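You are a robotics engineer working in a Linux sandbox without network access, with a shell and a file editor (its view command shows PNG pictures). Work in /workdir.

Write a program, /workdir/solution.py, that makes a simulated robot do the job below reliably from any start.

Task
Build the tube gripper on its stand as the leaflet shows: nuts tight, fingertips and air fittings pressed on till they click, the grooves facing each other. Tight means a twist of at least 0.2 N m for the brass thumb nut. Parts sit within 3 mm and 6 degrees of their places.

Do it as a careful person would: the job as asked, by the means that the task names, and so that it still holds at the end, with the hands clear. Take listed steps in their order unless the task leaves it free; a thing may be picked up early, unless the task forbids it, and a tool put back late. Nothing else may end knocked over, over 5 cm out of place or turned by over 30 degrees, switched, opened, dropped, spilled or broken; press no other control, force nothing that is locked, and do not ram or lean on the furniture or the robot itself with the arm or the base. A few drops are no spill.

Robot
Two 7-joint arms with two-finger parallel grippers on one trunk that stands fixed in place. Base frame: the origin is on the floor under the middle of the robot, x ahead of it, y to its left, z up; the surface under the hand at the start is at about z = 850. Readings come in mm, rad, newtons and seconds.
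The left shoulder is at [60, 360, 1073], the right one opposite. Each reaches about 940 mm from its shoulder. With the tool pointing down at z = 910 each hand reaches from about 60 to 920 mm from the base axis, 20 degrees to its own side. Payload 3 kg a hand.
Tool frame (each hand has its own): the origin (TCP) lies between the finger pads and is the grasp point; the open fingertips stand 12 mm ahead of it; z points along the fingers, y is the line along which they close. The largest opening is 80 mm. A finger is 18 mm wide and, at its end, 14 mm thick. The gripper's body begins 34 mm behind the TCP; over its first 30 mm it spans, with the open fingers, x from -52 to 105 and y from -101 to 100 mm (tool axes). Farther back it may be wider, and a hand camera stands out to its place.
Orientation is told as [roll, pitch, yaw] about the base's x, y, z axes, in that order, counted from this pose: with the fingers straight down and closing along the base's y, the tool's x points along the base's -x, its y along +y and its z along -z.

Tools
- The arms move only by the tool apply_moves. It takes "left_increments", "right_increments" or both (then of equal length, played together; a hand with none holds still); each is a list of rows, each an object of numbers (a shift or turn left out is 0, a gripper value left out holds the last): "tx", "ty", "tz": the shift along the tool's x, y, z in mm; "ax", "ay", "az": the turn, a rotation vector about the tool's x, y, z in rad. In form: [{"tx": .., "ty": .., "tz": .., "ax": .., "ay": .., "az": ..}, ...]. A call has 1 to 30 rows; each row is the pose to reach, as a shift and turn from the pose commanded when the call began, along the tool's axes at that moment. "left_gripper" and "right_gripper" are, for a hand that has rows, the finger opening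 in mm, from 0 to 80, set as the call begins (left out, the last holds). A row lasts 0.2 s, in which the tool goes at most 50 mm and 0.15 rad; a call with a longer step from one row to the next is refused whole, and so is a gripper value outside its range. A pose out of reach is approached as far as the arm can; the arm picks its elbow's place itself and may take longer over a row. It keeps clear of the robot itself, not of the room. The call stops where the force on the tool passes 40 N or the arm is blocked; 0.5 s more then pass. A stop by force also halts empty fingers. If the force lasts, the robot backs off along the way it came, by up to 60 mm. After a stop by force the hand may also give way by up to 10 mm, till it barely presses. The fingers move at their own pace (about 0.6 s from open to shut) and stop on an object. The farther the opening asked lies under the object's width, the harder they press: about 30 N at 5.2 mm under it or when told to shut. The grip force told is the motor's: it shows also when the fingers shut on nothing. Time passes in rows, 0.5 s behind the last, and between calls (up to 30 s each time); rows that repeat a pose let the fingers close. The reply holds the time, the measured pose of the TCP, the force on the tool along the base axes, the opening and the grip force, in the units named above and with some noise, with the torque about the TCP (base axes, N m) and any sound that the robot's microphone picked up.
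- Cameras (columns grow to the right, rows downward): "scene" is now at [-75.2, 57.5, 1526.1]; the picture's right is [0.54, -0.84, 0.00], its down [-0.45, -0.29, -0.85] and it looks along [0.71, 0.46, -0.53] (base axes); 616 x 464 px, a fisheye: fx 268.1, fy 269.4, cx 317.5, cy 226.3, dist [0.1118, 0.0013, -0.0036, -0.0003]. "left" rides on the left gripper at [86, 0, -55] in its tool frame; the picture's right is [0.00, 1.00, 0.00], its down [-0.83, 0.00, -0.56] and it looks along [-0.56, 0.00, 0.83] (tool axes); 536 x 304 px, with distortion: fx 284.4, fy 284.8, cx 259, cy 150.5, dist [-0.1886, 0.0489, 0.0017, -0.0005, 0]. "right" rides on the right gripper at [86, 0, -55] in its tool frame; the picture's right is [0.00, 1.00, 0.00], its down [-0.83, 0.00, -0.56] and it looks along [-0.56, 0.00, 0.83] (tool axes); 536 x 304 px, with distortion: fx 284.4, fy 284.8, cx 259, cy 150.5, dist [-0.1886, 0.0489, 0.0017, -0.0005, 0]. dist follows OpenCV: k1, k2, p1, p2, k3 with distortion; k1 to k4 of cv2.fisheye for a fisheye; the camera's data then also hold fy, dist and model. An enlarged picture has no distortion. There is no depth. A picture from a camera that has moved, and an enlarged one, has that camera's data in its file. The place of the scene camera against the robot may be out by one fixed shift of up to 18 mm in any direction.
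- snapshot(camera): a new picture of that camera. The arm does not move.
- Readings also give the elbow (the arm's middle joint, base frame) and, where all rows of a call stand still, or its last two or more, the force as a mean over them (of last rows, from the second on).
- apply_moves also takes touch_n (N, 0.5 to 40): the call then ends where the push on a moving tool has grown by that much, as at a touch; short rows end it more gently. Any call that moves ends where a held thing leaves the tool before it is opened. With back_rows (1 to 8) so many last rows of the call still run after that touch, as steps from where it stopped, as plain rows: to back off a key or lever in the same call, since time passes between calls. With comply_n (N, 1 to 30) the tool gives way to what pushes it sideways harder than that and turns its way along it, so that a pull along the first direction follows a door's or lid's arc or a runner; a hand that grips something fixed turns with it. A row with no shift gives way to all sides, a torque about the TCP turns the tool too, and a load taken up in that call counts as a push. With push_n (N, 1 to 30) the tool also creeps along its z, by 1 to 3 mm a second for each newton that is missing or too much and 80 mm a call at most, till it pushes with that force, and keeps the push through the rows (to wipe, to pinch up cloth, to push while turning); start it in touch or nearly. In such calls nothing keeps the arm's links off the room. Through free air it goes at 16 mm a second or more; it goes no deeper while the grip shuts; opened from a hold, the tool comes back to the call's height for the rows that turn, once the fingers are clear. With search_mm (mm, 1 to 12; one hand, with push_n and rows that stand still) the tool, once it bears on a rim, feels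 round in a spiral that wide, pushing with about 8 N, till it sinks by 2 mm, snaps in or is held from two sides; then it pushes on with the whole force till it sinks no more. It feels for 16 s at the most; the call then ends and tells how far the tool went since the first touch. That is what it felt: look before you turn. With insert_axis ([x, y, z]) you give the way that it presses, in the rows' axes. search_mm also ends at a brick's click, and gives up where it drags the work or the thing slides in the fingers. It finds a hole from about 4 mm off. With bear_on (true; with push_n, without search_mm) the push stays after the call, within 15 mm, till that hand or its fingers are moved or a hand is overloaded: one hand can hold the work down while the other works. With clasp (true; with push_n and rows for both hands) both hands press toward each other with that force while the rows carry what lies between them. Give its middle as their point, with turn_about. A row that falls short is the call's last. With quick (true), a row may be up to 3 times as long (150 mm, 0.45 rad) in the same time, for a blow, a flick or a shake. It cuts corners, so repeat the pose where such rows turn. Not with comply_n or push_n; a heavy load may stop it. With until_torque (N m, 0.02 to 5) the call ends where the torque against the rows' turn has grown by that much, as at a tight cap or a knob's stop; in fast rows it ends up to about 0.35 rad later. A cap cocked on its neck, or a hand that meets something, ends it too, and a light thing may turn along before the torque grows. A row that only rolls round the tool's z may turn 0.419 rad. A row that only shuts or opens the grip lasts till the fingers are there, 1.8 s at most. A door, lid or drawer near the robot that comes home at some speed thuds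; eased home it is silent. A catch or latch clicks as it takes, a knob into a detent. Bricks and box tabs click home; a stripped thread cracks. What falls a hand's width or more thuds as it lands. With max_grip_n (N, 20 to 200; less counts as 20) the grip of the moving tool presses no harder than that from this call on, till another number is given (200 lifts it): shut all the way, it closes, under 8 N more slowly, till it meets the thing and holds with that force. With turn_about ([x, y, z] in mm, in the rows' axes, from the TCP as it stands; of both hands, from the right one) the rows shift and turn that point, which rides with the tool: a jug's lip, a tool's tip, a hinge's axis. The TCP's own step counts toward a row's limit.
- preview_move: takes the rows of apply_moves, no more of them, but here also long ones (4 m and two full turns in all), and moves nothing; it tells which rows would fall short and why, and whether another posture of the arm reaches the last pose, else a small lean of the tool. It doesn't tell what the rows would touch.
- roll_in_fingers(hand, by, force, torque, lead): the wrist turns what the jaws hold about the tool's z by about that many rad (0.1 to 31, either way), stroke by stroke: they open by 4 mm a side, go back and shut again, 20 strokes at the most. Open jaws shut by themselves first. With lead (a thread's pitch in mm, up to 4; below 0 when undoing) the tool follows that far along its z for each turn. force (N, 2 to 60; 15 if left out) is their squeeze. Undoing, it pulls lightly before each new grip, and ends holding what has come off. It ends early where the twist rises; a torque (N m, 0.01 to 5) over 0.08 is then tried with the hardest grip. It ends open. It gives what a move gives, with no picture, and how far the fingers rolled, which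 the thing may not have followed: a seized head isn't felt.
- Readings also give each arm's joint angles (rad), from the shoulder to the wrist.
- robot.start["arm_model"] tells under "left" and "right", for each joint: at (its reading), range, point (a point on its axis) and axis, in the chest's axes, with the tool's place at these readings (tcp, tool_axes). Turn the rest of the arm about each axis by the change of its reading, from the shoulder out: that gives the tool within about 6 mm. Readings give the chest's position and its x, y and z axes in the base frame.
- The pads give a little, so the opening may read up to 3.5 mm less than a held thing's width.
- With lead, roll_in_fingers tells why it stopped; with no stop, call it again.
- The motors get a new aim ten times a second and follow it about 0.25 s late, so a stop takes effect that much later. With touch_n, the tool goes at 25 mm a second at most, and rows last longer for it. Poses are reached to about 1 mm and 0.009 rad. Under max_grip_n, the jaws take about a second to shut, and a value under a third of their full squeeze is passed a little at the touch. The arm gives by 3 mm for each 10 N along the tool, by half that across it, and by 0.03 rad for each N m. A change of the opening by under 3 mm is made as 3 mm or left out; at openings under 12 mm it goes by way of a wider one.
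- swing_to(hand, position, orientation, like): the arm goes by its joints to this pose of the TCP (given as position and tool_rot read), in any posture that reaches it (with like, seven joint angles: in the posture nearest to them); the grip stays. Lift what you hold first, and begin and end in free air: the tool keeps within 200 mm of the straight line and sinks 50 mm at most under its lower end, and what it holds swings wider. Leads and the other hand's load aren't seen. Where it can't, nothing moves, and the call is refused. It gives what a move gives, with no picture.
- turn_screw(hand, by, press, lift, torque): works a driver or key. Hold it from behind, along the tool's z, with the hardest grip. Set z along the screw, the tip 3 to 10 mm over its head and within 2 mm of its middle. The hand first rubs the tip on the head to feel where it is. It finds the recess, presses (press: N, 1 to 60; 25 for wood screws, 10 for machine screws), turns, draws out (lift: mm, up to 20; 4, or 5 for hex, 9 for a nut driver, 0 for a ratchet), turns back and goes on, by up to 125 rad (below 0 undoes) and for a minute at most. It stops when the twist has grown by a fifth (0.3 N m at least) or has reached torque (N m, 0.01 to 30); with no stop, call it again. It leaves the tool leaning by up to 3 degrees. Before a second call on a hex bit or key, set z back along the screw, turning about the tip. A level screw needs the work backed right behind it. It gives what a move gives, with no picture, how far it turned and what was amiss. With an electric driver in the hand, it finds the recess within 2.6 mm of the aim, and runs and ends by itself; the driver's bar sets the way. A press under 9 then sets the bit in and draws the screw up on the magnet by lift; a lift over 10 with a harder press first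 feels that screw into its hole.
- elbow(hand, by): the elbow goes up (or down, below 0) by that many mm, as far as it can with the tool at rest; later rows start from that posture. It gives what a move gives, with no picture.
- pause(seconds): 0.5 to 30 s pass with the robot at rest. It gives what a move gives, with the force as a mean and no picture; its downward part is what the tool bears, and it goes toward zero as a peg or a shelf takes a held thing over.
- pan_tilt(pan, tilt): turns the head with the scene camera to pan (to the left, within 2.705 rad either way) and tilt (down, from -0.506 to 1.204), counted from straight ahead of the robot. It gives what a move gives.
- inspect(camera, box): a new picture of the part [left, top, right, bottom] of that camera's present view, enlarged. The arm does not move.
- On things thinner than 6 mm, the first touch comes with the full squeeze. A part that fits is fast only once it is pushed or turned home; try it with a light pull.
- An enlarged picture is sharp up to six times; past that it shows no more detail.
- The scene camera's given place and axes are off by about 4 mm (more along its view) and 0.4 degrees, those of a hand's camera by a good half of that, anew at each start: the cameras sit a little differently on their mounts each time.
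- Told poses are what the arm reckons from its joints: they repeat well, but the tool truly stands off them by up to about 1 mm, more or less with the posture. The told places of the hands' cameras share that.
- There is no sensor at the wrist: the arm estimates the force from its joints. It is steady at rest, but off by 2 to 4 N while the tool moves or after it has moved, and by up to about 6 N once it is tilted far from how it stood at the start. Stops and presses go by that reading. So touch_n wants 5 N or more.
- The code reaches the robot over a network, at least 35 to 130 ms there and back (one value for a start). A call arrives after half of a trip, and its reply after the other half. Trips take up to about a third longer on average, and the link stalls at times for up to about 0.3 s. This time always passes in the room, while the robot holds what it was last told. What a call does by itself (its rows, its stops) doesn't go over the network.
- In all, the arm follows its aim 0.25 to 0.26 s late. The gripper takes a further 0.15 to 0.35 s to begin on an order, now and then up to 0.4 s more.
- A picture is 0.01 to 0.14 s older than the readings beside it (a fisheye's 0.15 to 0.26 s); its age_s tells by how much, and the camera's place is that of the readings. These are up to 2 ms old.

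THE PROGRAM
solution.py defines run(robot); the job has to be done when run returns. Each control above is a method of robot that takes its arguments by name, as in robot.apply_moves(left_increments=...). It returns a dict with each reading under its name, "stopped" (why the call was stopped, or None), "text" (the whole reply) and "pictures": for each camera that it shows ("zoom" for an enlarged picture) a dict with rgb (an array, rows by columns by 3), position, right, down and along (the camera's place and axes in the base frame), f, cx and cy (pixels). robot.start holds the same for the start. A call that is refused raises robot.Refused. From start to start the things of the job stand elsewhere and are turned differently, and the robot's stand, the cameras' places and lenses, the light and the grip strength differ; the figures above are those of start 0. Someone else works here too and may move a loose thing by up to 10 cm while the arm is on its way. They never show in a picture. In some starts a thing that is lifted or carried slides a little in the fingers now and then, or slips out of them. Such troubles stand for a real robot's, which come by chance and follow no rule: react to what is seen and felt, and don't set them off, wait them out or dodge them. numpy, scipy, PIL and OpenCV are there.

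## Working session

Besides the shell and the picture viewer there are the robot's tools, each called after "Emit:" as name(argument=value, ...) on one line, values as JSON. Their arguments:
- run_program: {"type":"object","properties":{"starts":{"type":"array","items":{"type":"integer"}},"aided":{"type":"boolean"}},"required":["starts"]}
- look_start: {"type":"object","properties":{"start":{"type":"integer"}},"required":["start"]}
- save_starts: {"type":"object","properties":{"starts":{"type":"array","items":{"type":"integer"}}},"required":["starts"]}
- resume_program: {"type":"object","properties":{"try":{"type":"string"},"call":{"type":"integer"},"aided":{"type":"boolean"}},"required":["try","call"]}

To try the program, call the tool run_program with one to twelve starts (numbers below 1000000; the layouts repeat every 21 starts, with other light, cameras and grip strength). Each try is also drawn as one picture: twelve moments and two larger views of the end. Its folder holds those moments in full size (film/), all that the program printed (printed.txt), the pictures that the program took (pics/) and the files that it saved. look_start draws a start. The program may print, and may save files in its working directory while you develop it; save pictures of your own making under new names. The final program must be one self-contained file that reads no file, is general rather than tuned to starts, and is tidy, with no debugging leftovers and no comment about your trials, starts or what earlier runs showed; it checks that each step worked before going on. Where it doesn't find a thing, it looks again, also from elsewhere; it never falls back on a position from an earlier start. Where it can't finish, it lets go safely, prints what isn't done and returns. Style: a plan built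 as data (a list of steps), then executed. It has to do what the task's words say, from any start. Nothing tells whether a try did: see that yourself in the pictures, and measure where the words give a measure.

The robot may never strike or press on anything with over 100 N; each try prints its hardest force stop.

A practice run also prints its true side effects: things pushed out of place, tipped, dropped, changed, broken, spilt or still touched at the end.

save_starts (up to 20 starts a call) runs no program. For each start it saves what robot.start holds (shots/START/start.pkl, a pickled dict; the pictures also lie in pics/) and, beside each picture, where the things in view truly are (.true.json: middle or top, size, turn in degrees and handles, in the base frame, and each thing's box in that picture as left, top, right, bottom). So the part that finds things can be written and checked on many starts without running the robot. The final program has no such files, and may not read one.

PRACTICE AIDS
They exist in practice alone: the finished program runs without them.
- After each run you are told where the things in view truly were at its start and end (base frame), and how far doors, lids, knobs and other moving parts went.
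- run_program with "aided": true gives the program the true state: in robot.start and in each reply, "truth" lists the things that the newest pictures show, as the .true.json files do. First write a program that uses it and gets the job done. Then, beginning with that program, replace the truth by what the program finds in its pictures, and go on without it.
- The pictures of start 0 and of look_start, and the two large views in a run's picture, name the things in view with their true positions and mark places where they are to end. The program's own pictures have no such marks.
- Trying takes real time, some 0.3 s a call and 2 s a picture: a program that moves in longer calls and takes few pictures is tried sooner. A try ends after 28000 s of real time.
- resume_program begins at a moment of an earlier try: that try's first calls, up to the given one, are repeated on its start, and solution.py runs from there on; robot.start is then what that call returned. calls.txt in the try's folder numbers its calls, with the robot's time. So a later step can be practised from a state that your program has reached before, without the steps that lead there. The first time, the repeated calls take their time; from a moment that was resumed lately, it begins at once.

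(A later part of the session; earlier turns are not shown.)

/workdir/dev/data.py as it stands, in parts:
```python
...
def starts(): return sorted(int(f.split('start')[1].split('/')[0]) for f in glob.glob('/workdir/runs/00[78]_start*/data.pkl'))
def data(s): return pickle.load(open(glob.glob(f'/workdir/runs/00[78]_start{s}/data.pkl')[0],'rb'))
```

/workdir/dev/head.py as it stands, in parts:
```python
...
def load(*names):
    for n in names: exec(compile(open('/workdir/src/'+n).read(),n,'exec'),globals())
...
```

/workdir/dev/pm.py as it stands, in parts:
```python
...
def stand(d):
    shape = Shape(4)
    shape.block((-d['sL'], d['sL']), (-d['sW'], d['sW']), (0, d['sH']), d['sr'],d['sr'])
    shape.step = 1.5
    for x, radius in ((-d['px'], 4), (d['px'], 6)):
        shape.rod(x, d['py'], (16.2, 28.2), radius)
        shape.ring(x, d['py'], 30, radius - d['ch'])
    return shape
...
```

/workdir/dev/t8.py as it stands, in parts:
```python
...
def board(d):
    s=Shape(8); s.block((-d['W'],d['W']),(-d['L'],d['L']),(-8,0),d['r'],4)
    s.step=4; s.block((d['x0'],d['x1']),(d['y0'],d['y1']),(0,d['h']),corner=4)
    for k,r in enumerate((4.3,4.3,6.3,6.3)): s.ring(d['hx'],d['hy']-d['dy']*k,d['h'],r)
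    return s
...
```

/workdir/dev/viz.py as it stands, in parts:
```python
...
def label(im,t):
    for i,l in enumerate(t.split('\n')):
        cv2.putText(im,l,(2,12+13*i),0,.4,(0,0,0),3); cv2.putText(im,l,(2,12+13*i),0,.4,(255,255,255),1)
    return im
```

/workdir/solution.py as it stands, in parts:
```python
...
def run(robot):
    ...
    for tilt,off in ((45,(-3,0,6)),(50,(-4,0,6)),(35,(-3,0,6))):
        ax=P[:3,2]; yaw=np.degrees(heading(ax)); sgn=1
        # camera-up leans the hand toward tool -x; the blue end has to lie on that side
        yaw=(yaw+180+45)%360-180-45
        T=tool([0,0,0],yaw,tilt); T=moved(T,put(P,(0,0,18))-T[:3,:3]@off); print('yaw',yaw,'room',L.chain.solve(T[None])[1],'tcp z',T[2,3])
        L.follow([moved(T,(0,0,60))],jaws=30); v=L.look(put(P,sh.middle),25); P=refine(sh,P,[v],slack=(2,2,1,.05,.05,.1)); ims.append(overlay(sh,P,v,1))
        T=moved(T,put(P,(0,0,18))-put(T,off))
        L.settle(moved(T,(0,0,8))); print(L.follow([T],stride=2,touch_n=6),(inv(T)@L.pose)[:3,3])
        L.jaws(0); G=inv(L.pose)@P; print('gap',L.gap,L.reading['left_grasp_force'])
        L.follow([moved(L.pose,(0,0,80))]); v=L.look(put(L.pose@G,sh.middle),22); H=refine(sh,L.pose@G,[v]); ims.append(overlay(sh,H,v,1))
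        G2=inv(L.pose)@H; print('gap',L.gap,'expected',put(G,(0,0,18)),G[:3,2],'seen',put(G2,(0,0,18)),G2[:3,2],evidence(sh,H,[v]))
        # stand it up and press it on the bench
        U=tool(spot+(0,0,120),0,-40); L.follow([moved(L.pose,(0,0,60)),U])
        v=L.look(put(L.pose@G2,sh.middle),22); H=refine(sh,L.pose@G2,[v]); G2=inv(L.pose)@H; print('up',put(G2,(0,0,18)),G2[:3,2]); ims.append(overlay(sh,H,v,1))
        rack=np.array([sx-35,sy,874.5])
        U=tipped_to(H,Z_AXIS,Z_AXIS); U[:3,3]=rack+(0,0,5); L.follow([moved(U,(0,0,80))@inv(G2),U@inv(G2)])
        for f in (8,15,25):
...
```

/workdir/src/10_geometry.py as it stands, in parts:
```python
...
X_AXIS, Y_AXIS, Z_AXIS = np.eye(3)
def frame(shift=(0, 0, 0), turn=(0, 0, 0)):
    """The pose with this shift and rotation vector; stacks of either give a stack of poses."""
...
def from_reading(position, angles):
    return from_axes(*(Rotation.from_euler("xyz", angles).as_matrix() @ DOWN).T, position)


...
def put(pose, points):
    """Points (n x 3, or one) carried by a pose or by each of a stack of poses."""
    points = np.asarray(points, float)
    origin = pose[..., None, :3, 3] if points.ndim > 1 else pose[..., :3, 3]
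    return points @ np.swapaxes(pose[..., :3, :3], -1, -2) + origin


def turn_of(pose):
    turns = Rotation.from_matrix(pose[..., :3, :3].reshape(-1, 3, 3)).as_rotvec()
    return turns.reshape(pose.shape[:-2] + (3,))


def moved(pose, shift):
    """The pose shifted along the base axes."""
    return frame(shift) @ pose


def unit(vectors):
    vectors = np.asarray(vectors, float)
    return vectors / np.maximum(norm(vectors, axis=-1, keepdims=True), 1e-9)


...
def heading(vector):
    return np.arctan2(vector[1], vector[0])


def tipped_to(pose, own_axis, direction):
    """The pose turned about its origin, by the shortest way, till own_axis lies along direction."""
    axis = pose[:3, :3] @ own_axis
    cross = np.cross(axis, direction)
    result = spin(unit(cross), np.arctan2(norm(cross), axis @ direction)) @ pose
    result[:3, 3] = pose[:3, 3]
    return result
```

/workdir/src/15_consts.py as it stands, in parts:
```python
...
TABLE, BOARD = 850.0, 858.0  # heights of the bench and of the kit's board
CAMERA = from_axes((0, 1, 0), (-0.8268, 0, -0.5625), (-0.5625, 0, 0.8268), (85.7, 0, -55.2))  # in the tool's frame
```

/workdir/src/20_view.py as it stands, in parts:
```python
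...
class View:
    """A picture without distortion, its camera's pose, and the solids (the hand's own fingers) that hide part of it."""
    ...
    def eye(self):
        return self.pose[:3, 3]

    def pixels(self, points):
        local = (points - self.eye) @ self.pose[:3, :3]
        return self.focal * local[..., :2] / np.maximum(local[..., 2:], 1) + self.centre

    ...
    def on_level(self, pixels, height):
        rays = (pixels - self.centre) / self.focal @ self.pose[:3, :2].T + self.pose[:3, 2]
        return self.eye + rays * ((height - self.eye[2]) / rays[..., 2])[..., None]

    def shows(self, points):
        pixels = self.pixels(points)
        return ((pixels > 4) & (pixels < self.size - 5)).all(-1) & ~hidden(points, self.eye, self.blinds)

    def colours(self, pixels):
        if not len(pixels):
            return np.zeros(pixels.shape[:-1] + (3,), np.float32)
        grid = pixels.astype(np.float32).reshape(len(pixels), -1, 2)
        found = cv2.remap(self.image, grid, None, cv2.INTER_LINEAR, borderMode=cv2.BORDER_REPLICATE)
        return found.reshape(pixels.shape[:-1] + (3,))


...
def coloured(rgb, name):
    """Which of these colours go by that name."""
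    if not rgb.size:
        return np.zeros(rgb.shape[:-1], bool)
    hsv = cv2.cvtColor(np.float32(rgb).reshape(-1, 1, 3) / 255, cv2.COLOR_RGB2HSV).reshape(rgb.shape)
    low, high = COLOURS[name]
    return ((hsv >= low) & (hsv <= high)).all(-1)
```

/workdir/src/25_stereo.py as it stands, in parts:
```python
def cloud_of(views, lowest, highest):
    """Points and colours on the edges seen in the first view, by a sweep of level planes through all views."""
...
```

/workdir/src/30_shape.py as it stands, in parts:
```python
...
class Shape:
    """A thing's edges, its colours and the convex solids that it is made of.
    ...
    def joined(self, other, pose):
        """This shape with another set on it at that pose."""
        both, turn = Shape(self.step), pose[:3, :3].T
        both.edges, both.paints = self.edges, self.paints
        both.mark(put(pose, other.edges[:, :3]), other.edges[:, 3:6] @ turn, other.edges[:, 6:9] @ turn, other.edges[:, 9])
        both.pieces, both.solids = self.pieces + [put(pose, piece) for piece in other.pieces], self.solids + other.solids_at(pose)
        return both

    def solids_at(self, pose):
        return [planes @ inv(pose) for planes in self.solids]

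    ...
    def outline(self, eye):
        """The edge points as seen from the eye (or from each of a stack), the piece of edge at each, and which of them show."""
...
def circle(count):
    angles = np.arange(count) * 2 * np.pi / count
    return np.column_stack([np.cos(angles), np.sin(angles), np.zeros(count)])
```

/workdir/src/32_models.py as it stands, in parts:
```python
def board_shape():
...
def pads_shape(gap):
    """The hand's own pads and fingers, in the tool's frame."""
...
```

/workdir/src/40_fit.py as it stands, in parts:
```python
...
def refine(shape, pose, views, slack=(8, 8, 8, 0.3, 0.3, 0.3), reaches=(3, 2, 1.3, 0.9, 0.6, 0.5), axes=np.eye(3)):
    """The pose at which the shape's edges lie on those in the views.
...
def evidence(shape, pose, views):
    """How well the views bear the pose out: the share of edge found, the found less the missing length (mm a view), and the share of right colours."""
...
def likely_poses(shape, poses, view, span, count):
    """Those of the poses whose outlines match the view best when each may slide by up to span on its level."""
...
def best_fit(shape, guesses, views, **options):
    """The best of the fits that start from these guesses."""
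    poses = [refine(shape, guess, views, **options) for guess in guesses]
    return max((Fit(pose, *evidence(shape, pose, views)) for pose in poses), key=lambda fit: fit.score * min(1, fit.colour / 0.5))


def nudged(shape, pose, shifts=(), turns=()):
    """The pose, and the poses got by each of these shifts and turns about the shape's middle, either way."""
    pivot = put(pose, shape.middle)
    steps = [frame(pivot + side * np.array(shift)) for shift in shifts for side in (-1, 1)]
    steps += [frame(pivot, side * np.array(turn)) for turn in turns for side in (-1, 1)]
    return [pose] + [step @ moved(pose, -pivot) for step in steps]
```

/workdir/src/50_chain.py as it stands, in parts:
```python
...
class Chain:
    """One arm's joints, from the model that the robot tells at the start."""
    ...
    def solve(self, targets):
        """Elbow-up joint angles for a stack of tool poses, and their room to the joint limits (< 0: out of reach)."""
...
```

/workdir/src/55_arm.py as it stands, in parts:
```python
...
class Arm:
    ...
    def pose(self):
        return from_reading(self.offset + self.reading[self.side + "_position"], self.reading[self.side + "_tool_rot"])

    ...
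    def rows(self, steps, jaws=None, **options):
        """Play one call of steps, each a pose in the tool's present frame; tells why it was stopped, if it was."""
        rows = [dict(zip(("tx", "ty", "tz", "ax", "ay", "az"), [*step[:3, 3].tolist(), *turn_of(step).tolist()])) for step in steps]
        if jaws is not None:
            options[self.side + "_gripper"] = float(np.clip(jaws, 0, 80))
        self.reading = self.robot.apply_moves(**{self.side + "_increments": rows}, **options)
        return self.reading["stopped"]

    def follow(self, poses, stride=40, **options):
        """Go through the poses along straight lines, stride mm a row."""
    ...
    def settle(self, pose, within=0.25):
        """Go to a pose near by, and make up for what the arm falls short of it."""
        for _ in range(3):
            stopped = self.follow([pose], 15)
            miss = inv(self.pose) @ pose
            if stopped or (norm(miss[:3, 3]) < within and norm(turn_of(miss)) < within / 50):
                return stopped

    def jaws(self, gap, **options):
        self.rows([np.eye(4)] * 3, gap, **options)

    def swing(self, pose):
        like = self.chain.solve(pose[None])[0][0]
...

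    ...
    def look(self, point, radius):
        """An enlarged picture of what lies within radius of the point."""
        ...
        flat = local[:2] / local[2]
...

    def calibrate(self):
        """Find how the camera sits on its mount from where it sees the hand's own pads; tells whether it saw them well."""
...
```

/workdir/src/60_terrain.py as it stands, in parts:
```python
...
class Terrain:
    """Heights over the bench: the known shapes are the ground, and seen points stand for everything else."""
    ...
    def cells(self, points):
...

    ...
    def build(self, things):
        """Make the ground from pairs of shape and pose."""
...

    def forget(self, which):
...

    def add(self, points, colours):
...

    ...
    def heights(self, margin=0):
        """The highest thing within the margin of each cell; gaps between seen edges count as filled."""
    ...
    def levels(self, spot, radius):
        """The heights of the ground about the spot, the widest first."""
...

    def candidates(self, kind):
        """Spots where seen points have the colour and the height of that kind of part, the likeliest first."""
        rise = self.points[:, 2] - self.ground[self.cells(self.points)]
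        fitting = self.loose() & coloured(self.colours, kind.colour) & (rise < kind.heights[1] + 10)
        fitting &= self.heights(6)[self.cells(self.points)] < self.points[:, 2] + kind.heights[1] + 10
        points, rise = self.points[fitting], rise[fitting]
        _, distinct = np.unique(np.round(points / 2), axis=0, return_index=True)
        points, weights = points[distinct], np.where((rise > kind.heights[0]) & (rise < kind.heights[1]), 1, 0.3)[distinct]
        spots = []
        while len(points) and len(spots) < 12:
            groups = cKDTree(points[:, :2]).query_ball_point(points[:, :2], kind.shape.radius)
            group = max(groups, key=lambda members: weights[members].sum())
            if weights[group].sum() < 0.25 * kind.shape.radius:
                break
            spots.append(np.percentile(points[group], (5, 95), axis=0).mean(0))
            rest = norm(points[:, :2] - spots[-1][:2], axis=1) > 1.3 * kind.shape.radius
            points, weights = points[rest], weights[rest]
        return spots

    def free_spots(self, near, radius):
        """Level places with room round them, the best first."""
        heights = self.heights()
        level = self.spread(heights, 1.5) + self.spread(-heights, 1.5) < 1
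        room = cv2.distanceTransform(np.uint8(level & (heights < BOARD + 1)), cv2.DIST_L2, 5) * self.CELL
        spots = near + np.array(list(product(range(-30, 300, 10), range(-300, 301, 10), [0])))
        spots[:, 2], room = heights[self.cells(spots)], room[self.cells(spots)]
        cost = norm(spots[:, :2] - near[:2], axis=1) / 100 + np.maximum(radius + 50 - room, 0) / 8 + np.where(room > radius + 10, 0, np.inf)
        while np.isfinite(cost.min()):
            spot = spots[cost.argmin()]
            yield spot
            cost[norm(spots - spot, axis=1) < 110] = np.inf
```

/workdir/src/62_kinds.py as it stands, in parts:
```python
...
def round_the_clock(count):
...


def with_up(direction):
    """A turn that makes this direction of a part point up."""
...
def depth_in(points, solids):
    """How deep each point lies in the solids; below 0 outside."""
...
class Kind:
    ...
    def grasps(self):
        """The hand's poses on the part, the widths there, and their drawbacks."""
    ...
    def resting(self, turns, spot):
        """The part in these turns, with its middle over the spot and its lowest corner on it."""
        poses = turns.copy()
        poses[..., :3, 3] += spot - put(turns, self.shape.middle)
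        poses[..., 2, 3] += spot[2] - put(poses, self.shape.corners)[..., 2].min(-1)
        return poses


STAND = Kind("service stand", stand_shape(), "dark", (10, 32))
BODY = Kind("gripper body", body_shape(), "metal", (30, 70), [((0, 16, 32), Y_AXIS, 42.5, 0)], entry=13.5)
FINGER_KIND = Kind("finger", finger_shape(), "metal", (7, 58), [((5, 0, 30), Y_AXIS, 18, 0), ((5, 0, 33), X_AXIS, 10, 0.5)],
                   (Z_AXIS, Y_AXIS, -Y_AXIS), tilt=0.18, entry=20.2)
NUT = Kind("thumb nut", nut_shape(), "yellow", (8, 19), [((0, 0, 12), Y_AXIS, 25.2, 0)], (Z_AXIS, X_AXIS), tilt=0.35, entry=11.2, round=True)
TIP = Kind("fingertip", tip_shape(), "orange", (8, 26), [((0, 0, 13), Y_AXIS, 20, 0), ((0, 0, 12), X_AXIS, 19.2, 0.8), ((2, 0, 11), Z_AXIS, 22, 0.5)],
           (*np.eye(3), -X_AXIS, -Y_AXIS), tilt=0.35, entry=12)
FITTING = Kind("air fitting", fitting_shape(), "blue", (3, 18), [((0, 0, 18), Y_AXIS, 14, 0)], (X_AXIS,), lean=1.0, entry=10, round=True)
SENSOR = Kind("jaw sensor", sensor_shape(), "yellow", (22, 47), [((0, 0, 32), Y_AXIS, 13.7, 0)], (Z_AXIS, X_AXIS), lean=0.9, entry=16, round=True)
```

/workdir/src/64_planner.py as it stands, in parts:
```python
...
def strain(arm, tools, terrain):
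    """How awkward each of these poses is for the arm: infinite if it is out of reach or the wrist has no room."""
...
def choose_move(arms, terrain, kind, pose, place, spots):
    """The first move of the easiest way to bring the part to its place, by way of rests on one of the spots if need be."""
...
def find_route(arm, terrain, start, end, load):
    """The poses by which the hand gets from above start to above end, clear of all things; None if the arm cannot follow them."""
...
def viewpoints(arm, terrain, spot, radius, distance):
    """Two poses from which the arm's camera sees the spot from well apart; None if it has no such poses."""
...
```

```bash
cd /workdir; python - <<'E'
s=open('/workdir/src/60_terrain.py').read()
a=s.index('    def candidates'); b=s.index('    def free_spots')
s=s[:a]+'''    def candidates(self, kind):
        """Spots where seen points have the colour and height of that kind of part and stand apart from others, the likeliest first."""
        loose, radius = np.flatnonzero(self.loose()), kind.shape.radius
        loose = loose[np.unique(np.round(self.points[loose] / 2.5), axis=0, return_index=True)[1]]
        points = self.points[loose]
        rise = points[:, 2] - self.ground[self.cells(points)]
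        tall = rise > max(kind.heights[1], 2 * radius) + 6
        weights = (coloured(self.colours[loose], kind.colour) & ~tall) * np.where((rise > kind.heights[0]) & (rise < kind.heights[1]), 1, 0.2)
        ranked = []
        while weights.any():
            spot = points[np.argmax(weights * (1 + rise / 100))]
            for _ in range(3):
                own = (norm(points[:, :2] - spot[:2], axis=1) < 1.2 * radius) & (weights > 0)
                spot = np.percentile(points[own], (3, 97), axis=0).mean(0)
            away = norm(points[:, :2] - spot[:2], axis=1) / radius
            crowd = ((away < 1.7) & ((away > 1.1) | tall)).sum()
            merit = min(weights[own].sum() / radius, 1.5)
            if merit > 0.15:
                ranked.append((merit / (1 + crowd / radius), spot))
            weights[own] = 0
        return [spot for _, spot in sorted(ranked, key=lambda entry: -entry[0])]

'''+s[b:]
open('/workdir/src/60_terrain.py','w').write(s)
E
cd dev; cat > t10.py <<'E'
import head; head.load('10_geometry.py','15_consts.py','20_view.py','25_stereo.py','30_shape.py','32_models.py','40_fit.py','50_chain.py','55_arm.py','60_terrain.py','62_kinds.py','64_planner.py')
from head import *
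from data import *
import os
KN={'gripper body':BODY,'gripper finger':FINGER_KIND,'jaw sensor':SENSOR,'grooved fingertip':TIP,'brass thumb nut':NUT,'air fitting':FITTING}
B=board_shape()
def calib(pics):
    V=[View(p) for p in pics]
    for v in V: v.pose=CAMERA
    pads=pads_shape(pics[0]['gap'])
    G=[frame(CAMERA[:3,:3]@(r,d,0)) for r,d in product((-3,0,3),repeat=2)]
    return inv(best_fit(pads,G,V,slack=(3,3,3,.003,.003,.003)).pose@CAMERA)@CAMERA
def terrain(s):
    D=data(s); f=f'/tmp/cloud{s}.pkl'
    st=[t for t in D['truth'] if t['name']=='service stand'][0]
    if not os.path.exists(f):
        C={h:calib(D['pads'][h][3:5]) for h in ('left','right')}
        mk=lambda p:View(p,C[p['hand']],pads_shape(80).solids_at(p['tool']))
        g=frame((st['centre'][0]-8,st['centre'][1],858),(0,0,np.radians(st['yaw']+90)))
        T=refine(B,g,[mk(tr[1]) for tr in D['survey']],slack=(20,20,.01,.0001,.0001,.1),reaches=(8,5,3,2,1.5))
        pickle.dump((T,[cloud_of([mk(tr[i]) for i in (1,0,2)],835,1060) for tr in D['survey']]),open(f,'wb'))
    T,cl=pickle.load(open(f,'rb')); te=Terrain()
    W=frame((*st['centre'][:2],858),(0,0,np.radians(st['yaw'])))
    te.build([(B,T),(STAND.shape,W)])
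    for c in cl: te.add(*c)
    return D,te,T,W
if __name__=='__main__':
  for s in starts():
    D,te,T,W=terrain(s); out=[]
    for n,k in KN.items():
        t0=time.time(); c=te.candidates(k); tr=[np.array(t['centre']) for t in D['truth'] if t['name']==n]
        d=[min(norm(p[:2]-t[:2]) for t in tr) for p in c]
        out.append('%s %s'%(n.split()[-1],''.join(str(min(9,int(10*x/k.shape.radius))) if x<k.shape.radius else '.' for x in d[:8]).ljust(8)))
    print('%2d'%s,*out,'%.2f'%(time.time()-t0))
  D,te,T,W=terrain(9)
  H=te.heights(); im=cv2.applyColorMap(np.clip((H-850)*2.5,0,255).astype(np.uint8),cv2.COLORMAP_TURBO)[::-1,::-1]
  cv2.imwrite('/tmp/a.png',im[100:500,100:900])
E
python t10.py
```

```text
 1 body ........ finger .3.....0 sensor .11..... fingertip 11       nut 2...2... fitting 97.      0.04
 2 body .......8 finger ........ sensor .0.0.... fingertip 01.      nut .2.1..9. fitting 78       0.03
 5 body ......0. finger .0...... sensor 0.1..... fingertip 01       nut .326.... fitting 68       0.03
 6 body ......0. finger ...0.... sensor .1.0.... fingertip 00       nut ..11.... fitting 86       0.03
 7 body ........ finger 0..2.... sensor 01...... fingertip 12       nut 11...... fitting 68       0.04
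 8 body ........ finger .01..... sensor 0.0..... fingertip 10       nut .00..... fitting 88       0.03
 9 body .....0.. finger .0...... sensor .0.0.... fingertip 11       nut 1.2..... fitting 8        0.03
10 body .......3 finger ..0..... sensor 0.0..... fingertip 32       nut 4.3....  fitting 96       0.03
11 body ..0..... finger .0...... sensor 00...... fingertip 11       nut .2.2.... fitting 79       0.03
12 body ........ finger 0....... sensor 01...... fingertip 12       nut 3.2..... fitting 87.      0.03
13 body ........ finger 0......1 sensor 0.4..... fingertip 10       nut 2.2..... fitting 77       0.03
15 body ........ finger ..6.1... sensor 1..0.... fingertip 01       nut 0.1..... fitting 78       0.03
16 body .....0.. finger ..0..... sensor 0.0..... fingertip 11..     nut .12..... fitting 6        0.03
18 body 0....... finger ....0... sensor 0.1..... fingertip 12       nut 1.2..9.. fitting 9.       0.03
```

View /tmp/a.png

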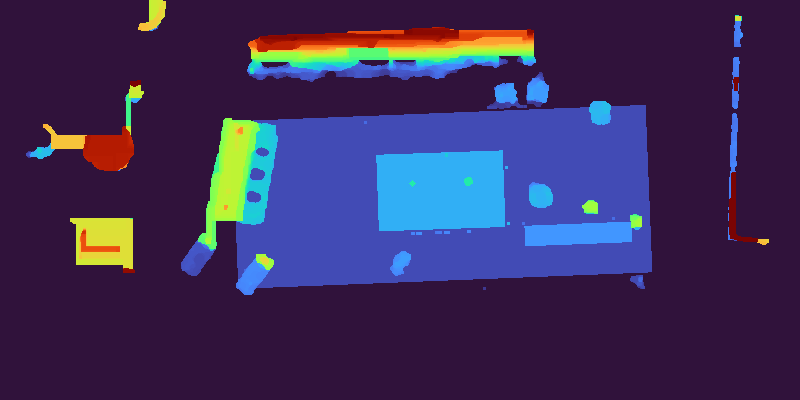

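```bash
cd /workdir; python - <<'E'
s=open('/workdir/src/60_terrain.py').read()
a=s.index('    def candidates'); b=s.index('    def free_spots')
s=s[:a]+'''    def candidates(self, kind):
        """Spots where seen points have the colour and the height of that kind of part."""
        rise = self.points[:, 2] - self.ground[self.cells(self.points)]
        points = self.points[(rise > kind.heights[0]) & (rise < kind.heights[1]) & coloured(self.colours, kind.colour)]
        points = points[np.unique(np.round(points / 2.5), axis=0, return_index=True)[1]]
        spots, radius = [], kind.shape.radius
        while len(points):
            groups = cKDTree(points[:, :2]).query_ball_point(points[:, :2], radius)
            group = max(groups, key=len)
            if len(group) < radius / 6:
                break
            spots.append(np.percentile(points[group], (3, 97), axis=0).mean(0))
            points = np.delete(points, group, 0)
        return spots

'''+s[b:]
open('/workdir/src/60_terrain.py','w').write(s)
s=open('/workdir/src/62_kinds.py').read()
s=s.replace('''        return poses


STAND''','''        return poses

    def recognise(self, views, spot, span, floors, thorough):
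        """The best fit of the part, lying on one of the floors within span of the spot; if not thorough, only on its rests."""
        shape = self.shape
        turns = self.turns if thorough else np.concatenate([round_the_clock(24) @ with_up(up) for up in self.rests])
        poses = [self.resting(turns, np.append(spot[:2], floor)) for floor in floors]
        guesses = np.concatenate([likely_poses(shape, some, views[0], span, 10 if thorough else 2) for some in poses])
        options = dict(reaches=np.array([2.5, 1.8, 1.2, 0.8, 0.6]) * max(1, shape.radius / 30))
        fit = best_fit(shape, guesses, views, **options)
        if thorough:
            own = fit.pose[:3, :3].T
            fit = best_fit(shape, nudged(shape, fit.pose, 1.5 * own, [*0.15 * own, *np.pi * own]), views, **options)
        return fit


STAND''')
open('/workdir/src/62_kinds.py','w').write(s)
E
cd dev; cat > t11.py <<'E'
from t10 import *
for s in starts():
    D,te,T,W=terrain(s); out=[]; t0=time.time()
    C={h:calib(D['pads'][h][3:5]) for h in ('left','right')}
    V=[View(tr[1],C[tr[1]['hand']],pads_shape(80).solids_at(tr[1]['tool'])) for tr in D['survey']]
    for n,k in KN.items():
        c=te.candidates(k); tr=[np.array(t['centre']) for t in D['truth'] if t['name']==n]; R=[]; r=k.shape.radius
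        for p in c:
            box=p+np.vstack([circle(4)*r*.7])
            vs=[v for v in V if v.shows(p[None])[0]]
            vs=sorted(vs,key=lambda v:-v.shows(box).sum()*1000+norm(v.pixels(p)-v.size/2))[:3]
            if not vs: continue
            f=k.recognise(vs,p,.7*r+3,te.levels(p,r)[:1],False); m=put(f.pose,k.shape.middle)
            R.append((f.share*min(1,f.colour/.5),min(norm(m[:2]-t[:2]) for t in tr)))
        R.sort(reverse=True)
        out.append('%s %d %s'%(n.split()[-1][:4],len(c),' '.join(('%2d'%(100*a))+('*' if x<r*.5 else '+' if x<r else ' ') for a,x in R[:4]).ljust(15)))
    print('%2d'%s,*out,'%.1f'%(time.time()-t0))
E
python t11.py
```

```text
 1 body 14 63* 62* 39  36  fing 57 68* 65* 58  57  sens 7 65* 62* 16   1  fing 3 81* 81* 58*     nut 15 67* 66* 66* 61* fitt 3 51* 46*  2      11.2
 2 body 14 71* 37  33  32  fing 53 74* 69* 69  61  sens 8 76* 52*  5   3  fing 2 76* 73*         nut 11 86* 85* 78* 74* fitt 2 56* 48*         9.7
 5 body 14 84* 35  32  30  fing 58 70* 70* 62  59  sens 7 80* 70* 15   6  fing 4 85* 83*  3   2  nut 10 87* 87* 86* 81* fitt 2 60* 51*         10.6
 6 body 13 78* 35  35  29  fing 54 76* 69* 60  55  sens 7 67* 50* 30   5  fing 2 71* 53*         nut 15 83* 82* 82* 82* fitt 2 70* 57*         10.8
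 7 body 13 77* 26  24  22  fing 66 66* 60  58  56  sens 7 77* 73* 28   6  fing 2 75* 53*         nut 12 66* 66* 65* 53* fitt 2 59* 55*         11.3
 8 body 14 47* 31  28  25  fing 61 58  57  56  56* sens 5 65* 65*  1   1  fing 2 69* 52*         nut 15 70* 70* 70* 70* fitt 2 58* 47*         11.3
 9 body 11 49* 36  33  31  fing 48 80* 74* 56  55  sens 9 73* 73* 39  21  fing 3 82* 81* 81*     nut 14 90* 90* 89* 87* fitt 1 60*             8.7
10 body 14 71* 30  28  25  fing 55 64* 61* 60  59  sens 5 71* 69*  3   3  fing 2 75* 74*         nut 15 83* 83* 80* 79* fitt 2 57* 49*         10.8
11 body 13 72* 44  30  28  fing 66 65* 54  52* 52  sens 6 71* 59*  3   3  fing 2 57* 45*         nut 13 83* 83* 80* 80* fitt 2 54* 48*         12.4
12 body 14 81* 39  31  27  fing 50 77* 66* 63  56  sens 6 68* 67* 35  10  fing 3 61* 46* 45*     nut 10 84* 84* 78* 78* fitt 3 57* 45*  2      11.1
13 body 14 70* 69* 46  32  fing 63 71  69* 68* 66  sens 9 69* 66*  3   3  fing 4 73* 48* 47* 47* nut 13 61* 48* 38  22  fitt 2 59* 47*         12.1
15 body 12 68* 36  35  30  fing 58 83* 62  61  59  sens 8 85* 65*  3   2  fing 2 60* 49*         nut 13 81* 81* 80* 67* fitt 2 53* 44*         10.6
16 body 13 74* 42  39  37  fing 63 67  66  66* 63* sens 7 74* 68*  1   1  fing 5 85* 58* 42*  6  nut 13 87* 86* 85* 81* fitt 2 60*  3+         11.8
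18 body 14 75* 37  32  31  fing 49 70* 67* 58  57  sens 8 74* 63* 21   2  fing 2 83* 57*         nut 8 79* 79* 78* 46* fitt 2 60* 57*         10.5
```

```bash
cd /workdir; cat > src/70_scout.py <<'E'
# ---------------------------------------------------------------- getting about and looking

class Stuck(Exception):
    """The job cannot go on."""


class Workplace:
    """The two arms and what they know of the bench; built is the stand with all that is on it, and work is its pose."""

    def __init__(self, robot):
        self.robot, self.terrain = robot, Terrain()
        self.arms = [Arm(robot, "left"), Arm(robot, "right")]
        self.board, self.work, self.built = None, None, STAND.shape
        self.views, self.surveys = [], 0

    def park(self, arm):
        if norm(arm.pose[:3, 3] - arm.home[:3, 3]) > 30:
            self.cross(arm, arm.home)

    def travel(self, arm, target, load=NOTHING, jaws=None):
        """Bring the hand, with the load's points in it, down on the target, while the other arm keeps out of the way."""
        for other in self.arms:
            if other is not arm:
                self.park(other)
        self.cross(arm, target, load, jaws)

    def cross(self, arm, target, load=NOTHING, jaws=None):
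        routes = [find_route(arm, self.terrain, arm.pose, target, load)]
        if routes[0] is None:
            routes = [find_route(arm, self.terrain, *ends, load) for ends in ((arm.pose, arm.home), (arm.home, target))]
            say('by way of home')  # dev
        if any(route is None for route in routes):
            raise Stuck("found no clear way for the arm")
        for route in routes:
            if route[0, 2, 3] > arm.pose[2, 3] + 5:
                arm.follow(route[:1])
            stopped = arm.follow(route[1:], jaws=jaws)
            if stopped or np.abs(arm.joints - arm.chain.solve(route[-1:])[0][0]).max() > 0.7:  # dev
                say('CROSS', stopped, arm.joints, arm.chain.solve(route[-1:])[0][0])  # dev
        if norm(arm.pose[:3, 3] - target[:3, 3]) > 3:
            arm.follow([target], 25)

    def map_ground(self):
        self.terrain.build([thing for thing in ((BOARD_SHAPE, self.board), (self.built, self.work)) if thing[1] is not None])

    def scan(self, arm, targets, base):
        """Map what is round each target (point, radius) from the hand's pose and two more, base mm off; gives the first views."""
        post = arm.pose
        shots = [[arm.look(*target) for target in targets]]
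        for way in (CAMERA[:3, 0], 0.8 * CAMERA[:3, 1]):
            arm.follow([post @ frame(base * way)])
            shots.append([arm.look(*target) for target in targets])
        for views in zip(*shots):
            self.terrain.add(*cloud_of(views, TABLE - 12, views[0].eye[2] - 90))
        return shots[0]

    def prepare(self):
        for arm in self.arms:
            arm.swing(arm.home)
        for arm in self.arms:
            arm.calibrate()
        self.board = self.spot_board()
        self.survey()
        self.find_work()

    def spot_board(self):
        """The kit's board, roughly, as the head's camera sees it."""
        for pan in (0.15, -0.15, 0.45):
            self.robot.pan_tilt(pan=pan, tilt=0.72)
            view = View(self.robot.inspect(camera="scene", box=[168, 113, 468, 339])["pictures"]["zoom"])
            green = cv2.morphologyEx(np.uint8(coloured(view.image, "green")), cv2.MORPH_OPEN, np.ones((5, 5)))
            labels, count = ndimage.label(green)
            if count:
                patch = np.argwhere(labels == np.bincount(labels[labels > 0]).argmax())[:, ::-1]
                corners = cv2.boxPoints(cv2.minAreaRect(np.float32(view.on_level(patch, BOARD)[:, :2])))
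                short, long = sorted(np.diff(corners[:3], axis=0), key=norm)
                say('board', corners.mean(0), norm(short), norm(long))  # dev
                if abs(norm(short) - 250) < 50 and abs(norm(long) - 620) < 60:
                    across = long * np.sign(long[1])
                    return frame((*corners.mean(0), BOARD), (heading(across) - np.pi / 2) * Z_AXIS)
        raise Stuck("did not find the kit's board")

    def survey(self):
        """Map the whole bench round the board, each time from somewhat other places."""
        self.terrain.forget(np.ones(len(self.terrain.points), bool))
        self.views, slant, aside = [], (0.15, -0.05, 0.3)[self.surveys % 3], (0, 60, -60)[self.surveys % 3]
        self.surveys += 1
        for y in np.array([540, 320, 110, -110, -320, -540]) + aside:
            spot = put(self.board, (0, y, 0))
            arm = self.arms[int(y < 0)]
            post = from_reading((0, 0, 0), (0, slant, 0))
            camera = post @ CAMERA
            post[:3, 3] = spot - camera[:3, 3] - camera[:3, 2] * 345 / -camera[2, 2]
            while strain(arm, post[None], self.terrain)[0] > 2 and post[0, 3] > 300:
                post[0, 3] -= 20
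            self.travel(arm, post, jaws=80)
            close = [(put(self.board, (x, y, 0)), radius) for x, radius in ((-120, 115), (100, 150))]
            self.views += self.scan(arm, [(spot, 400)] + close, 60)[1:]
        self.board = refine(BOARD_SHAPE, self.board, self.views, (20, 20, 0.01, 1e-4, 1e-4, 0.1), (25, 18, 12, 8, 5, 3, 2, 1.5))
        self.map_ground()
        say('survey', self.board[:3, 3], np.degrees(heading(self.board[:3, 0])), evidence(BOARD_SHAPE, self.board, self.views)[0], len(self.terrain.points))  # dev
        keep('terrain', self)  # dev

    def points_on(self, shape, pose, within):
        """Which of the seen points lie on the shape at that pose."""
        near = norm(self.terrain.points - put(pose, shape.middle), axis=1) < shape.radius + within
        near[near] = depth_in(put(inv(pose), self.terrain.points[near]), shape.solids) > -within
        return near

    def likely_spots(self, kind):
        """Where the pictures taken so far seem to show a part of that kind, the likeliest first."""
        ranked, radius, loose = [], kind.shape.radius, self.terrain.loose()
        for spot in self.terrain.candidates(kind):
            views = [view for view in self.views[::-1] if view.shows(spot[None])[0]]
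            views = sorted(views, key=lambda view: -view.shows(spot + 0.7 * radius * circle(4)).sum())[:3]
            if views and (np.abs(put(inv(self.board), spot)[:2]) < (340, 560)).all():
                fit = kind.recognise(views, spot, 0.7 * radius + 3, self.terrain.levels(spot, radius)[:1], False)
                middle = put(fit.pose, kind.shape.middle)
                near = loose & (norm(self.terrain.points[:, :2] - middle[:2], axis=1) < 1.3 * radius)
                alone = (self.points_on(kind.shape, fit.pose, 6)[near].sum() + 1) / (near.sum() + 1)
                ranked.append((fit.share * min(1, fit.colour / 0.5) * (0.4 + 0.6 * alone), middle))
        say('likely', kind.name, [(round(m, 2), p[:2].round().tolist()) for m, p in sorted(ranked, key=lambda entry: -entry[0])[:5]])  # dev
        return [spot for merit, spot in sorted(ranked, key=lambda entry: -entry[0]) if merit > 0.15]

    def examine(self, kind, spot):
        """Look closely at the spot from two sides and map it anew; the pose of the part of that kind there, or None."""
        radius = kind.shape.radius
        for arm in sorted(self.arms, key=lambda arm: norm(arm.chain.shoulder - spot)):
            posts = viewpoints(arm, self.terrain, spot, radius, 175 + 1.3 * radius)
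            if posts is not None:
                break
        else:
            say('no viewpoints', spot)  # dev
            return None
        span = 0.3 * radius + 10
        self.travel(arm, posts[0], jaws=80)
        views = [arm.look(spot, radius + span)]
        points = self.terrain.points
        self.terrain.forget((norm(points[:, :2] - spot[:2], axis=1) < radius + 45) & (points[:, 2] < TABLE + 80) & views[0].shows(points))
        self.views = self.views[-20:] + self.scan(arm, [(spot, radius + 65)], 25)
        self.travel(arm, posts[1])
        views.append(arm.look(spot, radius + span))
        fit = kind.recognise(views, spot, span, self.terrain.levels(spot, radius), True)
        show('examine ' + arm.side, kind, fit, views)  # dev
        if fit.sure and (self.work is None or depth_in(put(inv(self.work) @ fit.pose, kind.shape.middle), self.built.solids) < -3):
            self.terrain.forget(self.points_on(kind.shape, fit.pose, 6))
            return fit.pose

    def find(self, kind, hint=None):
        """The pose of a loose part of that kind, looked for first at the hint."""
        pose = None if hint is None else self.examine(kind, hint)
        for attempt in range(4):
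            if pose is not None:
                break
            if attempt:
                self.survey()
            tried = []
            for spot in self.likely_spots(kind):
                if pose is None and len(tried) < 2 + attempt and all(norm(spot - other) > kind.shape.radius for other in tried):
                    tried.append(spot)
                    pose = self.examine(kind, spot)
        if pose is None:
            raise Stuck(f"did not find the {kind.name}")
        return pose

    def find_work(self):
        """Find the stand, with all that is on it."""
        kind = replace(STAND, shape=self.built)
        hint = put(self.board if self.work is None else self.work, self.built.middle * (0, 0, 1))
        self.work = None
        self.map_ground()
        pose = self.find(kind, hint)
        self.work = tipped_to(pose, Z_AXIS, Z_AXIS)
        self.map_ground()
E
cat > src/80_job.py <<'E'
# ---------------------------------------------------------------- handling the parts

TOUCH = 7.0  # N


@dataclass
class Step:
    name: str
    kind: Kind
    place: np.ndarray  # in the stand's frame
    fix: str  # the method that makes the part fast


class Job(Workplace):
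    def do(self, step):
        """Bring a part to the step's place and fix it there, starting over whenever something turns out otherwise."""
        kind, hint = step.kind, None
        for _ in range(12):
            pose = self.find(kind, hint)
            spots = self.terrain.free_spots(put(self.board, (-205, 0, 0)) * (1, 0, 1), kind.shape.radius)
            move = choose_move(self.arms, self.terrain, kind, pose, self.work @ step.place, islice(spots, 3))
            if move is None:
                raise Stuck(f"found no way to take the {kind.name}")
            show_move(kind, move)  # dev
            hint = put(pose, kind.shape.middle)
            held = self.take(kind, move)
            if held is None:
                continue
            if not move.final:
                hint = self.put_down(kind, move, held, move.target)
            elif self.install(step, move, held):
                self.built = self.built.joined(kind.shape, step.place)
                self.map_ground()
                return
        raise Stuck(f"could not fit the {kind.name}")

    def take(self, kind, move):
        """Grip the part and lift it; its pose in the hand, or None if it got away."""
        arm, shape, pose = move.arm, kind.shape, move.source
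        tool = pose @ move.grasp
        up = unit(Z_AXIS - tool[2, 1] * tool[:3, 1])
        over = max(put(pose, shape.corners)[:, 2].max() - tool[2, 3] + 20, 20)
        self.travel(arm, moved(tool, up * (over + 45)), jaws=move.width + SPARE)
        views = [arm.look(put(pose, shape.middle), shape.radius + 8)]
        fit = best_fit(shape, nudged(shape, pose, 3 * np.eye(3)[:2]), views, slack=(2, 2, 0.7, 0.03, 0.03, 0.1))
        if fit.sure:
            arm.follow([moved(fit.pose @ move.grasp, up * over)], 25)
            views.append(arm.look(put(fit.pose, shape.middle), shape.radius + 5))
            fit = best_fit(shape, [fit.pose], views, slack=(1.5, 1.5, 1, 0.03, 0.03, 0.05), reaches=(1.5, 1, 0.7, 0.5, 0.4))
        show('pregrasp', kind, fit, views, pose)  # dev
        if not fit.sure:
            return None
        tool = fit.pose @ move.grasp
        arm.settle(moved(tool, up * over))
        stopped = arm.follow([tool], 5, touch_n=TOUCH)
        say('descent', stopped, (inv(tool) @ arm.pose)[:3, 3])  # dev
        if norm(arm.pose[:3, 3] - tool[:3, 3]) < 2.5:
            held = inv(move.grasp @ frame((inv(tool) @ arm.pose)[:3, 3] * (1, 0, 1)))
            arm.jaws(0)
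            say('gap', arm.gap, move.width, arm.reading[arm.side + '_grasp_force'])  # dev
            if abs(arm.gap - move.width + 1.5) < 3.5:
                arm.follow([moved(arm.pose, up * 25)], 10)
                return held if self.holds(move) else None
            arm.jaws(move.width + SPARE)
        arm.follow([moved(arm.pose, up * (over + 10))], 15)

    def holds(self, move):
        return move.arm.gap > move.width - 5

    def in_hand(self, kind, arm, held, views):
        """The part's pose in the hand as the last view shows it, given what it was before."""
        tool, shape = arm.pose, kind.shape
        x, y, z = tool[:3, :3].T
        options = dict(slack=(0.6, 1, 0.8, 0.02, 0.08, 0.02), axes=tool[:3, :3], reaches=(1.5, 1, 0.7, 0.5, 0.4))
        fit = best_fit(shape, nudged(shape, tool @ held, [2 * z, 4 * z], [0.15 * y]), views[-1:], **options)
        show('in hand', kind, fit, views[-1:], tool @ held)  # dev
        return inv(tool) @ fit.pose if fit.sure else held

    def put_down(self, kind, move, held, pose):
        """Set the part down at that pose and let go; gives where its middle is."""
        arm, load = move.arm, put(held, kind.shape.corners)
        self.travel(arm, moved(pose @ inv(held), 22 * Z_AXIS), load)
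        if self.holds(move):
            held = self.in_hand(kind, arm, held, [arm.look(put(arm.pose @ held, kind.shape.middle), kind.shape.radius + 5)])
            arm.follow([pose @ inv(held)], 3, touch_n=TOUCH)
        return self.let_go(kind, move, held)

    def let_go(self, kind, move, held):
        arm = move.arm
        pose = arm.pose @ held
        arm.jaws(move.width + SPARE)
        arm.follow([moved(arm.pose, max(put(pose, kind.shape.corners)[:, 2].max() - arm.pose[2, 3] + 25, 25) * Z_AXIS)], 15)
        return put(pose, kind.shape.middle)

    def sight_work(self, arm, views):
        """Correct the pose of the work from these views; tells whether it is about where it was."""
        guesses = nudged(self.built, self.work, 2 * np.eye(3)[:2])
        fit = best_fit(self.built, guesses, views, slack=(2, 2, 1, 0.002, 0.002, 0.02), reaches=(2, 1.3, 0.9, 0.6, 0.5))
        show('work', replace(STAND, shape=self.built), fit, views, self.work)  # dev
        if fit.sure:
            self.work = fit.pose
        return fit.sure

    def line_up(self, kind, move, held, place):
        """Bring the held part just over its place; gives its pose in the hand."""
        arm, views = move.arm, []
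        for height in (kind.entry + 45, kind.entry + 5):
            over = moved(self.work @ place @ inv(held), height * Z_AXIS)
            if views:
                arm.follow([over], 20)
            else:
                self.travel(arm, over, put(held, kind.shape.corners))
            if not self.holds(move):
                return None
            held = self.in_hand(kind, arm, held, [arm.look(put(arm.pose @ held, kind.shape.middle), kind.shape.radius + 5)])
            views.append(arm.look(put(self.work @ place, kind.entry * Z_AXIS), max(45, kind.shape.radius + 15)))
            views[-1].blinds += kind.shape.solids_at(arm.pose @ held)
            self.sight_work(arm, views)
        return held

    def install(self, step, move, held):
        kind, arm = step.kind, move.arm
        place = inv(self.work) @ move.target
        held = self.line_up(kind, move, held, place)
        if held is None:
            return False
        home = self.work @ place @ inv(held)
        arm.settle(moved(home, (kind.entry + 3) * Z_AXIS))
        checkpoint(self, 'over', step, move, held, home)  # dev
        getattr(self, step.fix)(kind, move, home)
        self.let_go(kind, move, held)
        return True

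    def height(self, arm, home):
        return arm.pose[2, 3] - home[2, 3]

    def lower(self, kind, move, home):
        arm = move.arm
        stopped = arm.follow([moved(home, -2 * Z_AXIS)], 2, touch_n=TOUCH)
        say('lower', stopped, (arm.pose - home)[:3, 3], arm.force)  # dev
        if self.height(arm, home) > kind.entry - 3:
            arm.rows([np.eye(4)] * 3, push_n=12, search_mm=4, insert_axis=(-arm.pose[2, :3]).tolist())
            say('search', (arm.pose - home)[:3, 3], arm.reading['text'][:300])  # dev

    def press(self, kind, move, home):
        self.lower(kind, move, home)

    def screw(self, kind, move, home):
        self.lower(kind, move, home)


def on_body(x, y, z, turn=0):
    """A place told in the body's frame, in the frame of the stand."""
    return frame((x, y - 3.5, z + 16.5), turn * Z_AXIS)


PLAN = [
    Step("body on the stand", BODY, on_body(0, 0, 0), "lower"),
    Step("right finger", FINGER_KIND, on_body(11, 16, 46.8), "lower"),
    Step("left finger", FINGER_KIND, on_body(-11, 16, 46.8, np.pi), "lower"),
    Step("right thumb nut", NUT, on_body(58, 16, 55.8), "screw"),
    Step("left thumb nut", NUT, on_body(-58, 16, 55.8), "screw"),
    Step("right fingertip", TIP, on_body(13.1, 16, 89), "press"),
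    Step("left fingertip", TIP, on_body(-13.1, 16, 89, np.pi), "press"),
    Step("right air fitting", FITTING, on_body(18, -26, 9), "press"),
    Step("left air fitting", FITTING, on_body(-18, -26, 9), "press"),
    Step("right jaw sensor", SENSOR, on_body(54, -26, 3), "lower"),
    Step("left jaw sensor", SENSOR, on_body(-54, -26, 3), "lower"),
]


def run(robot):
    robot = Counted(robot)  # dev
    job, left = Job(robot), list(PLAN)
    try:
        job.prepare()
        while left:
            checkpoint(job, 'step', len(left))  # dev
            say('=====', left[0].name)  # dev
            job.do(left[0])
            left.pop(0)
            if len(PLAN) - len(left) >= STOP_AFTER: break  # dev
    except (Stuck, robot.Refused) as trouble:
        print("Stopped:", trouble)
    if left:
        print("Not done:", ", ".join(step.name for step in left))
E
sed -i 's/^STAND = Kind/BOARD_SHAPE = board_shape()\nSTAND = Kind/' src/62_kinds.py
cat > src/00_head.py <<'E'
"""Builds the tube gripper on its stand.

The hand cameras map the bench by stereo and find each part by fitting a model of its edges. A planner picks the arm and
the grasp, and puts a part down on the way where it has to be turned or passed on. Lengths are in mm, angles in rad.
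"""
from dataclasses import dataclass, replace
from functools import cached_property
from itertools import islice, product

import cv2
import numpy as np
from numpy.lib.stride_tricks import sliding_window_view
from numpy.linalg import inv, norm
from scipy import ndimage
from scipy.spatial import ConvexHull, cKDTree
from scipy.spatial.transform import Rotation
E
cat > dev/hooks.py <<'E'
# development hooks, appended to the program in development builds only
import pickle, time, os, sys, resource
np.set_printoptions(precision=2, suppress=True, linewidth=200)
cv2.setNumThreads(1)
DEV = dict(calls=0, time=0.0, truth={}, shots=0, t0=time.process_time())
STOP_AFTER = 99
class Counted:
    def __init__(self, robot): self.real, self.start, self.Refused = robot, robot.start, robot.Refused
    def __getattr__(self, name):
        if name.startswith('__') or name == 'real': raise AttributeError(name)
        def call(**k):
            DEV['calls'] += 1
            r = getattr(self.real, name)(**k)
            DEV['time'] = r.get('time', DEV['time'])
            if r.get('truth'): DEV['truth'] = r['truth']
            for line in r.get('text', '').split('\n'):
                if line.startswith(('sound', 'heard', 'microphone')): say('SOUND', line)
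            return r
        return call
    def __reduce__(self): return (type(None), ())
def say(*a):
    print('%4d %5.0fs' % (DEV['calls'], DEV['time']), *[round(float(x), 2) if isinstance(x, (float, np.floating)) else x for x in a], flush=True)
def overlay(shape, pose, v, size=300):
    P, _, sh = shape.outline(put(inv(pose), v.eye)); P = put(pose, P[sh]); u = v.pixels(P[v.shows(P)])
    im = np.clip(v.image, 0, 255).astype(np.uint8).copy()
    for a in u: cv2.circle(im, tuple(np.round(a * 16).astype(int).tolist()), 12, (255, 0, 255), -1, cv2.LINE_AA, 4)
    return np.ascontiguousarray(im[:304, :536][::-1, ::-1])
def show(what, kind, fit, views, prior=None):
    mid = put(fit.pose, kind.shape.middle)
    txt = '%s %s share %.2f score %.0f col %.2f at %s up %s low %.1f' % (what, kind.name, fit.share, fit.score, fit.colour, mid.round(1), fit.pose[2, :3], put(fit.pose, kind.shape.corners)[:, 2].min())
    if prior is not None: txt += ' d %s %s deg' % (mid - put(prior, kind.shape.middle), np.degrees(turn_of(fit.pose @ inv(prior))).round(1))
    say(txt + ('' if fit.sure else ' UNSURE'))
    os.makedirs('fits', exist_ok=True)
    ims = [cv2.copyMakeBorder(i, 0, 304 - i.shape[0], 0, 536 - i.shape[1], 0) for i in (overlay(kind.shape, fit.pose, v) for v in views)]
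    im = np.hstack(ims); cv2.putText(im, '%d %s %.2f' % (DEV['calls'], what, fit.share), (4, 16), 0, .55, (255, 255, 0), 1)
    cv2.imwrite('fits/%04d_%s.jpg' % (DEV['calls'], what.split()[0]), im[..., ::-1])
    if KEEP_VIEWS:
        small = [(v.pose, v.focal, v.centre, np.clip(v.image + .5, 0, 255).astype(np.uint8), v.blinds) for v in views]
        pickle.dump((what, kind.name, fit.pose, prior, small, kind.shape if kind.name == STAND.name else None), open('fits/%04d_%s.pkl' % (DEV['calls'], what.split()[0]), 'wb'), protocol=4) if kind.name != STAND.name else None
KEEP_VIEWS = True
def show_move(kind, move):
    a, b = move.source @ move.grasp, move.target @ move.grasp
    ang = lambda T: np.degrees([np.arccos(-T[2, 2]) * np.sign(T[2, 0] + 1e-6), heading(-T[:3, 0])]).round()
    say('move', move.arm.side, 'final' if move.final else 'rest', 'width', move.width, 'tcp in part', move.grasp[:3, 3].round(1), 'pick', ang(a), 'put', ang(b), 'to', move.target[:3, 3].round(), 'up', move.target[2, :3],
        'cpu %.0f mem %d' % (time.process_time() - DEV['t0'], resource.getrusage(0).ru_maxrss / 1024))
def keep(name, job):
    H = job.terrain.heights(); im = cv2.applyColorMap(np.clip((H - 850) * 1.5, 0, 255).astype(np.uint8), cv2.COLORMAP_TURBO)[::-1, ::-1]
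    cv2.imwrite('%s_%04d.png' % (name, DEV['calls']), im)
def state_of(job):
    return dict(board=job.board, work=job.work, built=vars(job.built), surveys=job.surveys, points=job.terrain.points.astype(np.float32), colours=job.terrain.colours.astype(np.float32),
                views=[(v.pose, v.focal, v.centre, np.clip(v.image + .5, 0, 255).astype(np.uint8), v.blinds) for v in job.views],
                arms=[dict(chain=vars(a.chain), lens=a.lens, offset=a.offset, correction=a.correction, home=a.home, side=a.side, reading={k: v for k, v in a.reading.items() if k != 'pictures'}) for a in job.arms])
def view_from(t):
    v = View.__new__(View); v.pose, v.focal, v.centre, im, v.blinds = t; v.image = im.astype(np.float32); v.size = np.array(im.shape[1::-1]); return v
def job_from(S, robot):
    job = Job.__new__(Job); job.robot = robot; job.terrain = Terrain(); job.terrain.add(S['points'], S['colours'])
    job.board, job.work, job.surveys = S['board'], S['work'], S['surveys']; job.built = Shape(1); vars(job.built).update(S['built'])
    job.views = [view_from(t) for t in S['views']]; job.arms = []
    for A in S['arms']:
        a = Arm.__new__(Arm); vars(a).update(A); a.chain = Chain.__new__(Chain); vars(a.chain).update(A['chain']); a.robot = robot; job.arms.append(a)
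    job.map_ground(); return job
def checkpoint(job, what, *a):
    if not CHECKPOINTS: return
    if what == 'over':
        step, move, held, home = a
        a = (PLAN.index(next(s for s in PLAN if s is step)) if False else [s.name for s in PLAN].index(step.name), dict(vars(move), arm=job.arms.index(move.arm)), held, home)
    os.makedirs('state', exist_ok=True)
    pickle.dump((what, a, state_of(job)), open('state/%04d_%s.pkl' % (DEV['calls'], what), 'wb'))
CHECKPOINTS = True
E
cat > build.py <<'E'
"""python build.py [final] [extra.py | 'NAME = value' ...] -> solution.py"""
import glob, sys
args = sys.argv[1:]
final = 'final' in args
text = ''
for f in sorted(glob.glob('/workdir/src/*.py')):
    body = open(f).read().strip('\n') + '\n'
    if final: body = ''.join(l for l in body.splitlines(True) if not l.rstrip().endswith('# dev'))
    text += ('' if not text else '\n' if body.startswith('COLOURS') else '\n\n') + body
if not final:
    text += '\n\n' + open('/workdir/dev/hooks.py').read()
    for a in args: text += '\n' + (open(a).read() if a.endswith('.py') else a) + '\n'
open('/workdir/solution.py', 'w').write(text)
compile(text, 'solution.py', 'exec'); print(len(text.splitlines()), 'lines')
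E
python build.py 'STOP_AFTER=4'; python - <<'E'
import time; t=time.time()
import solution as s
print(time.time()-t)
for k in (s.BODY,s.FINGER_KIND,s.NUT,s.TIP,s.FITTING,s.SENSOR):
    t=time.time(); print(k.name,len(k.turns),len(k.grasps[0]),time.time()-t)
print(len(s.FINGERS),len(s.HAND))
E
grep -i -m3 -E "sound|click|thud" runs/00[3-9]*/printed.txt | head
```

```text
1459 lines
0.6860442161560059
gripper body 72 172 0.7178759574890137
finger 1800 1573 0.2843589782714844
thumb nut 468 504 0.036206960678100586
fingertip 1800 3024 0.169281005859375
air fitting 468 504 0.06035566329956055
jaw sensor 468 504 0.06164216995239258
304 526
```

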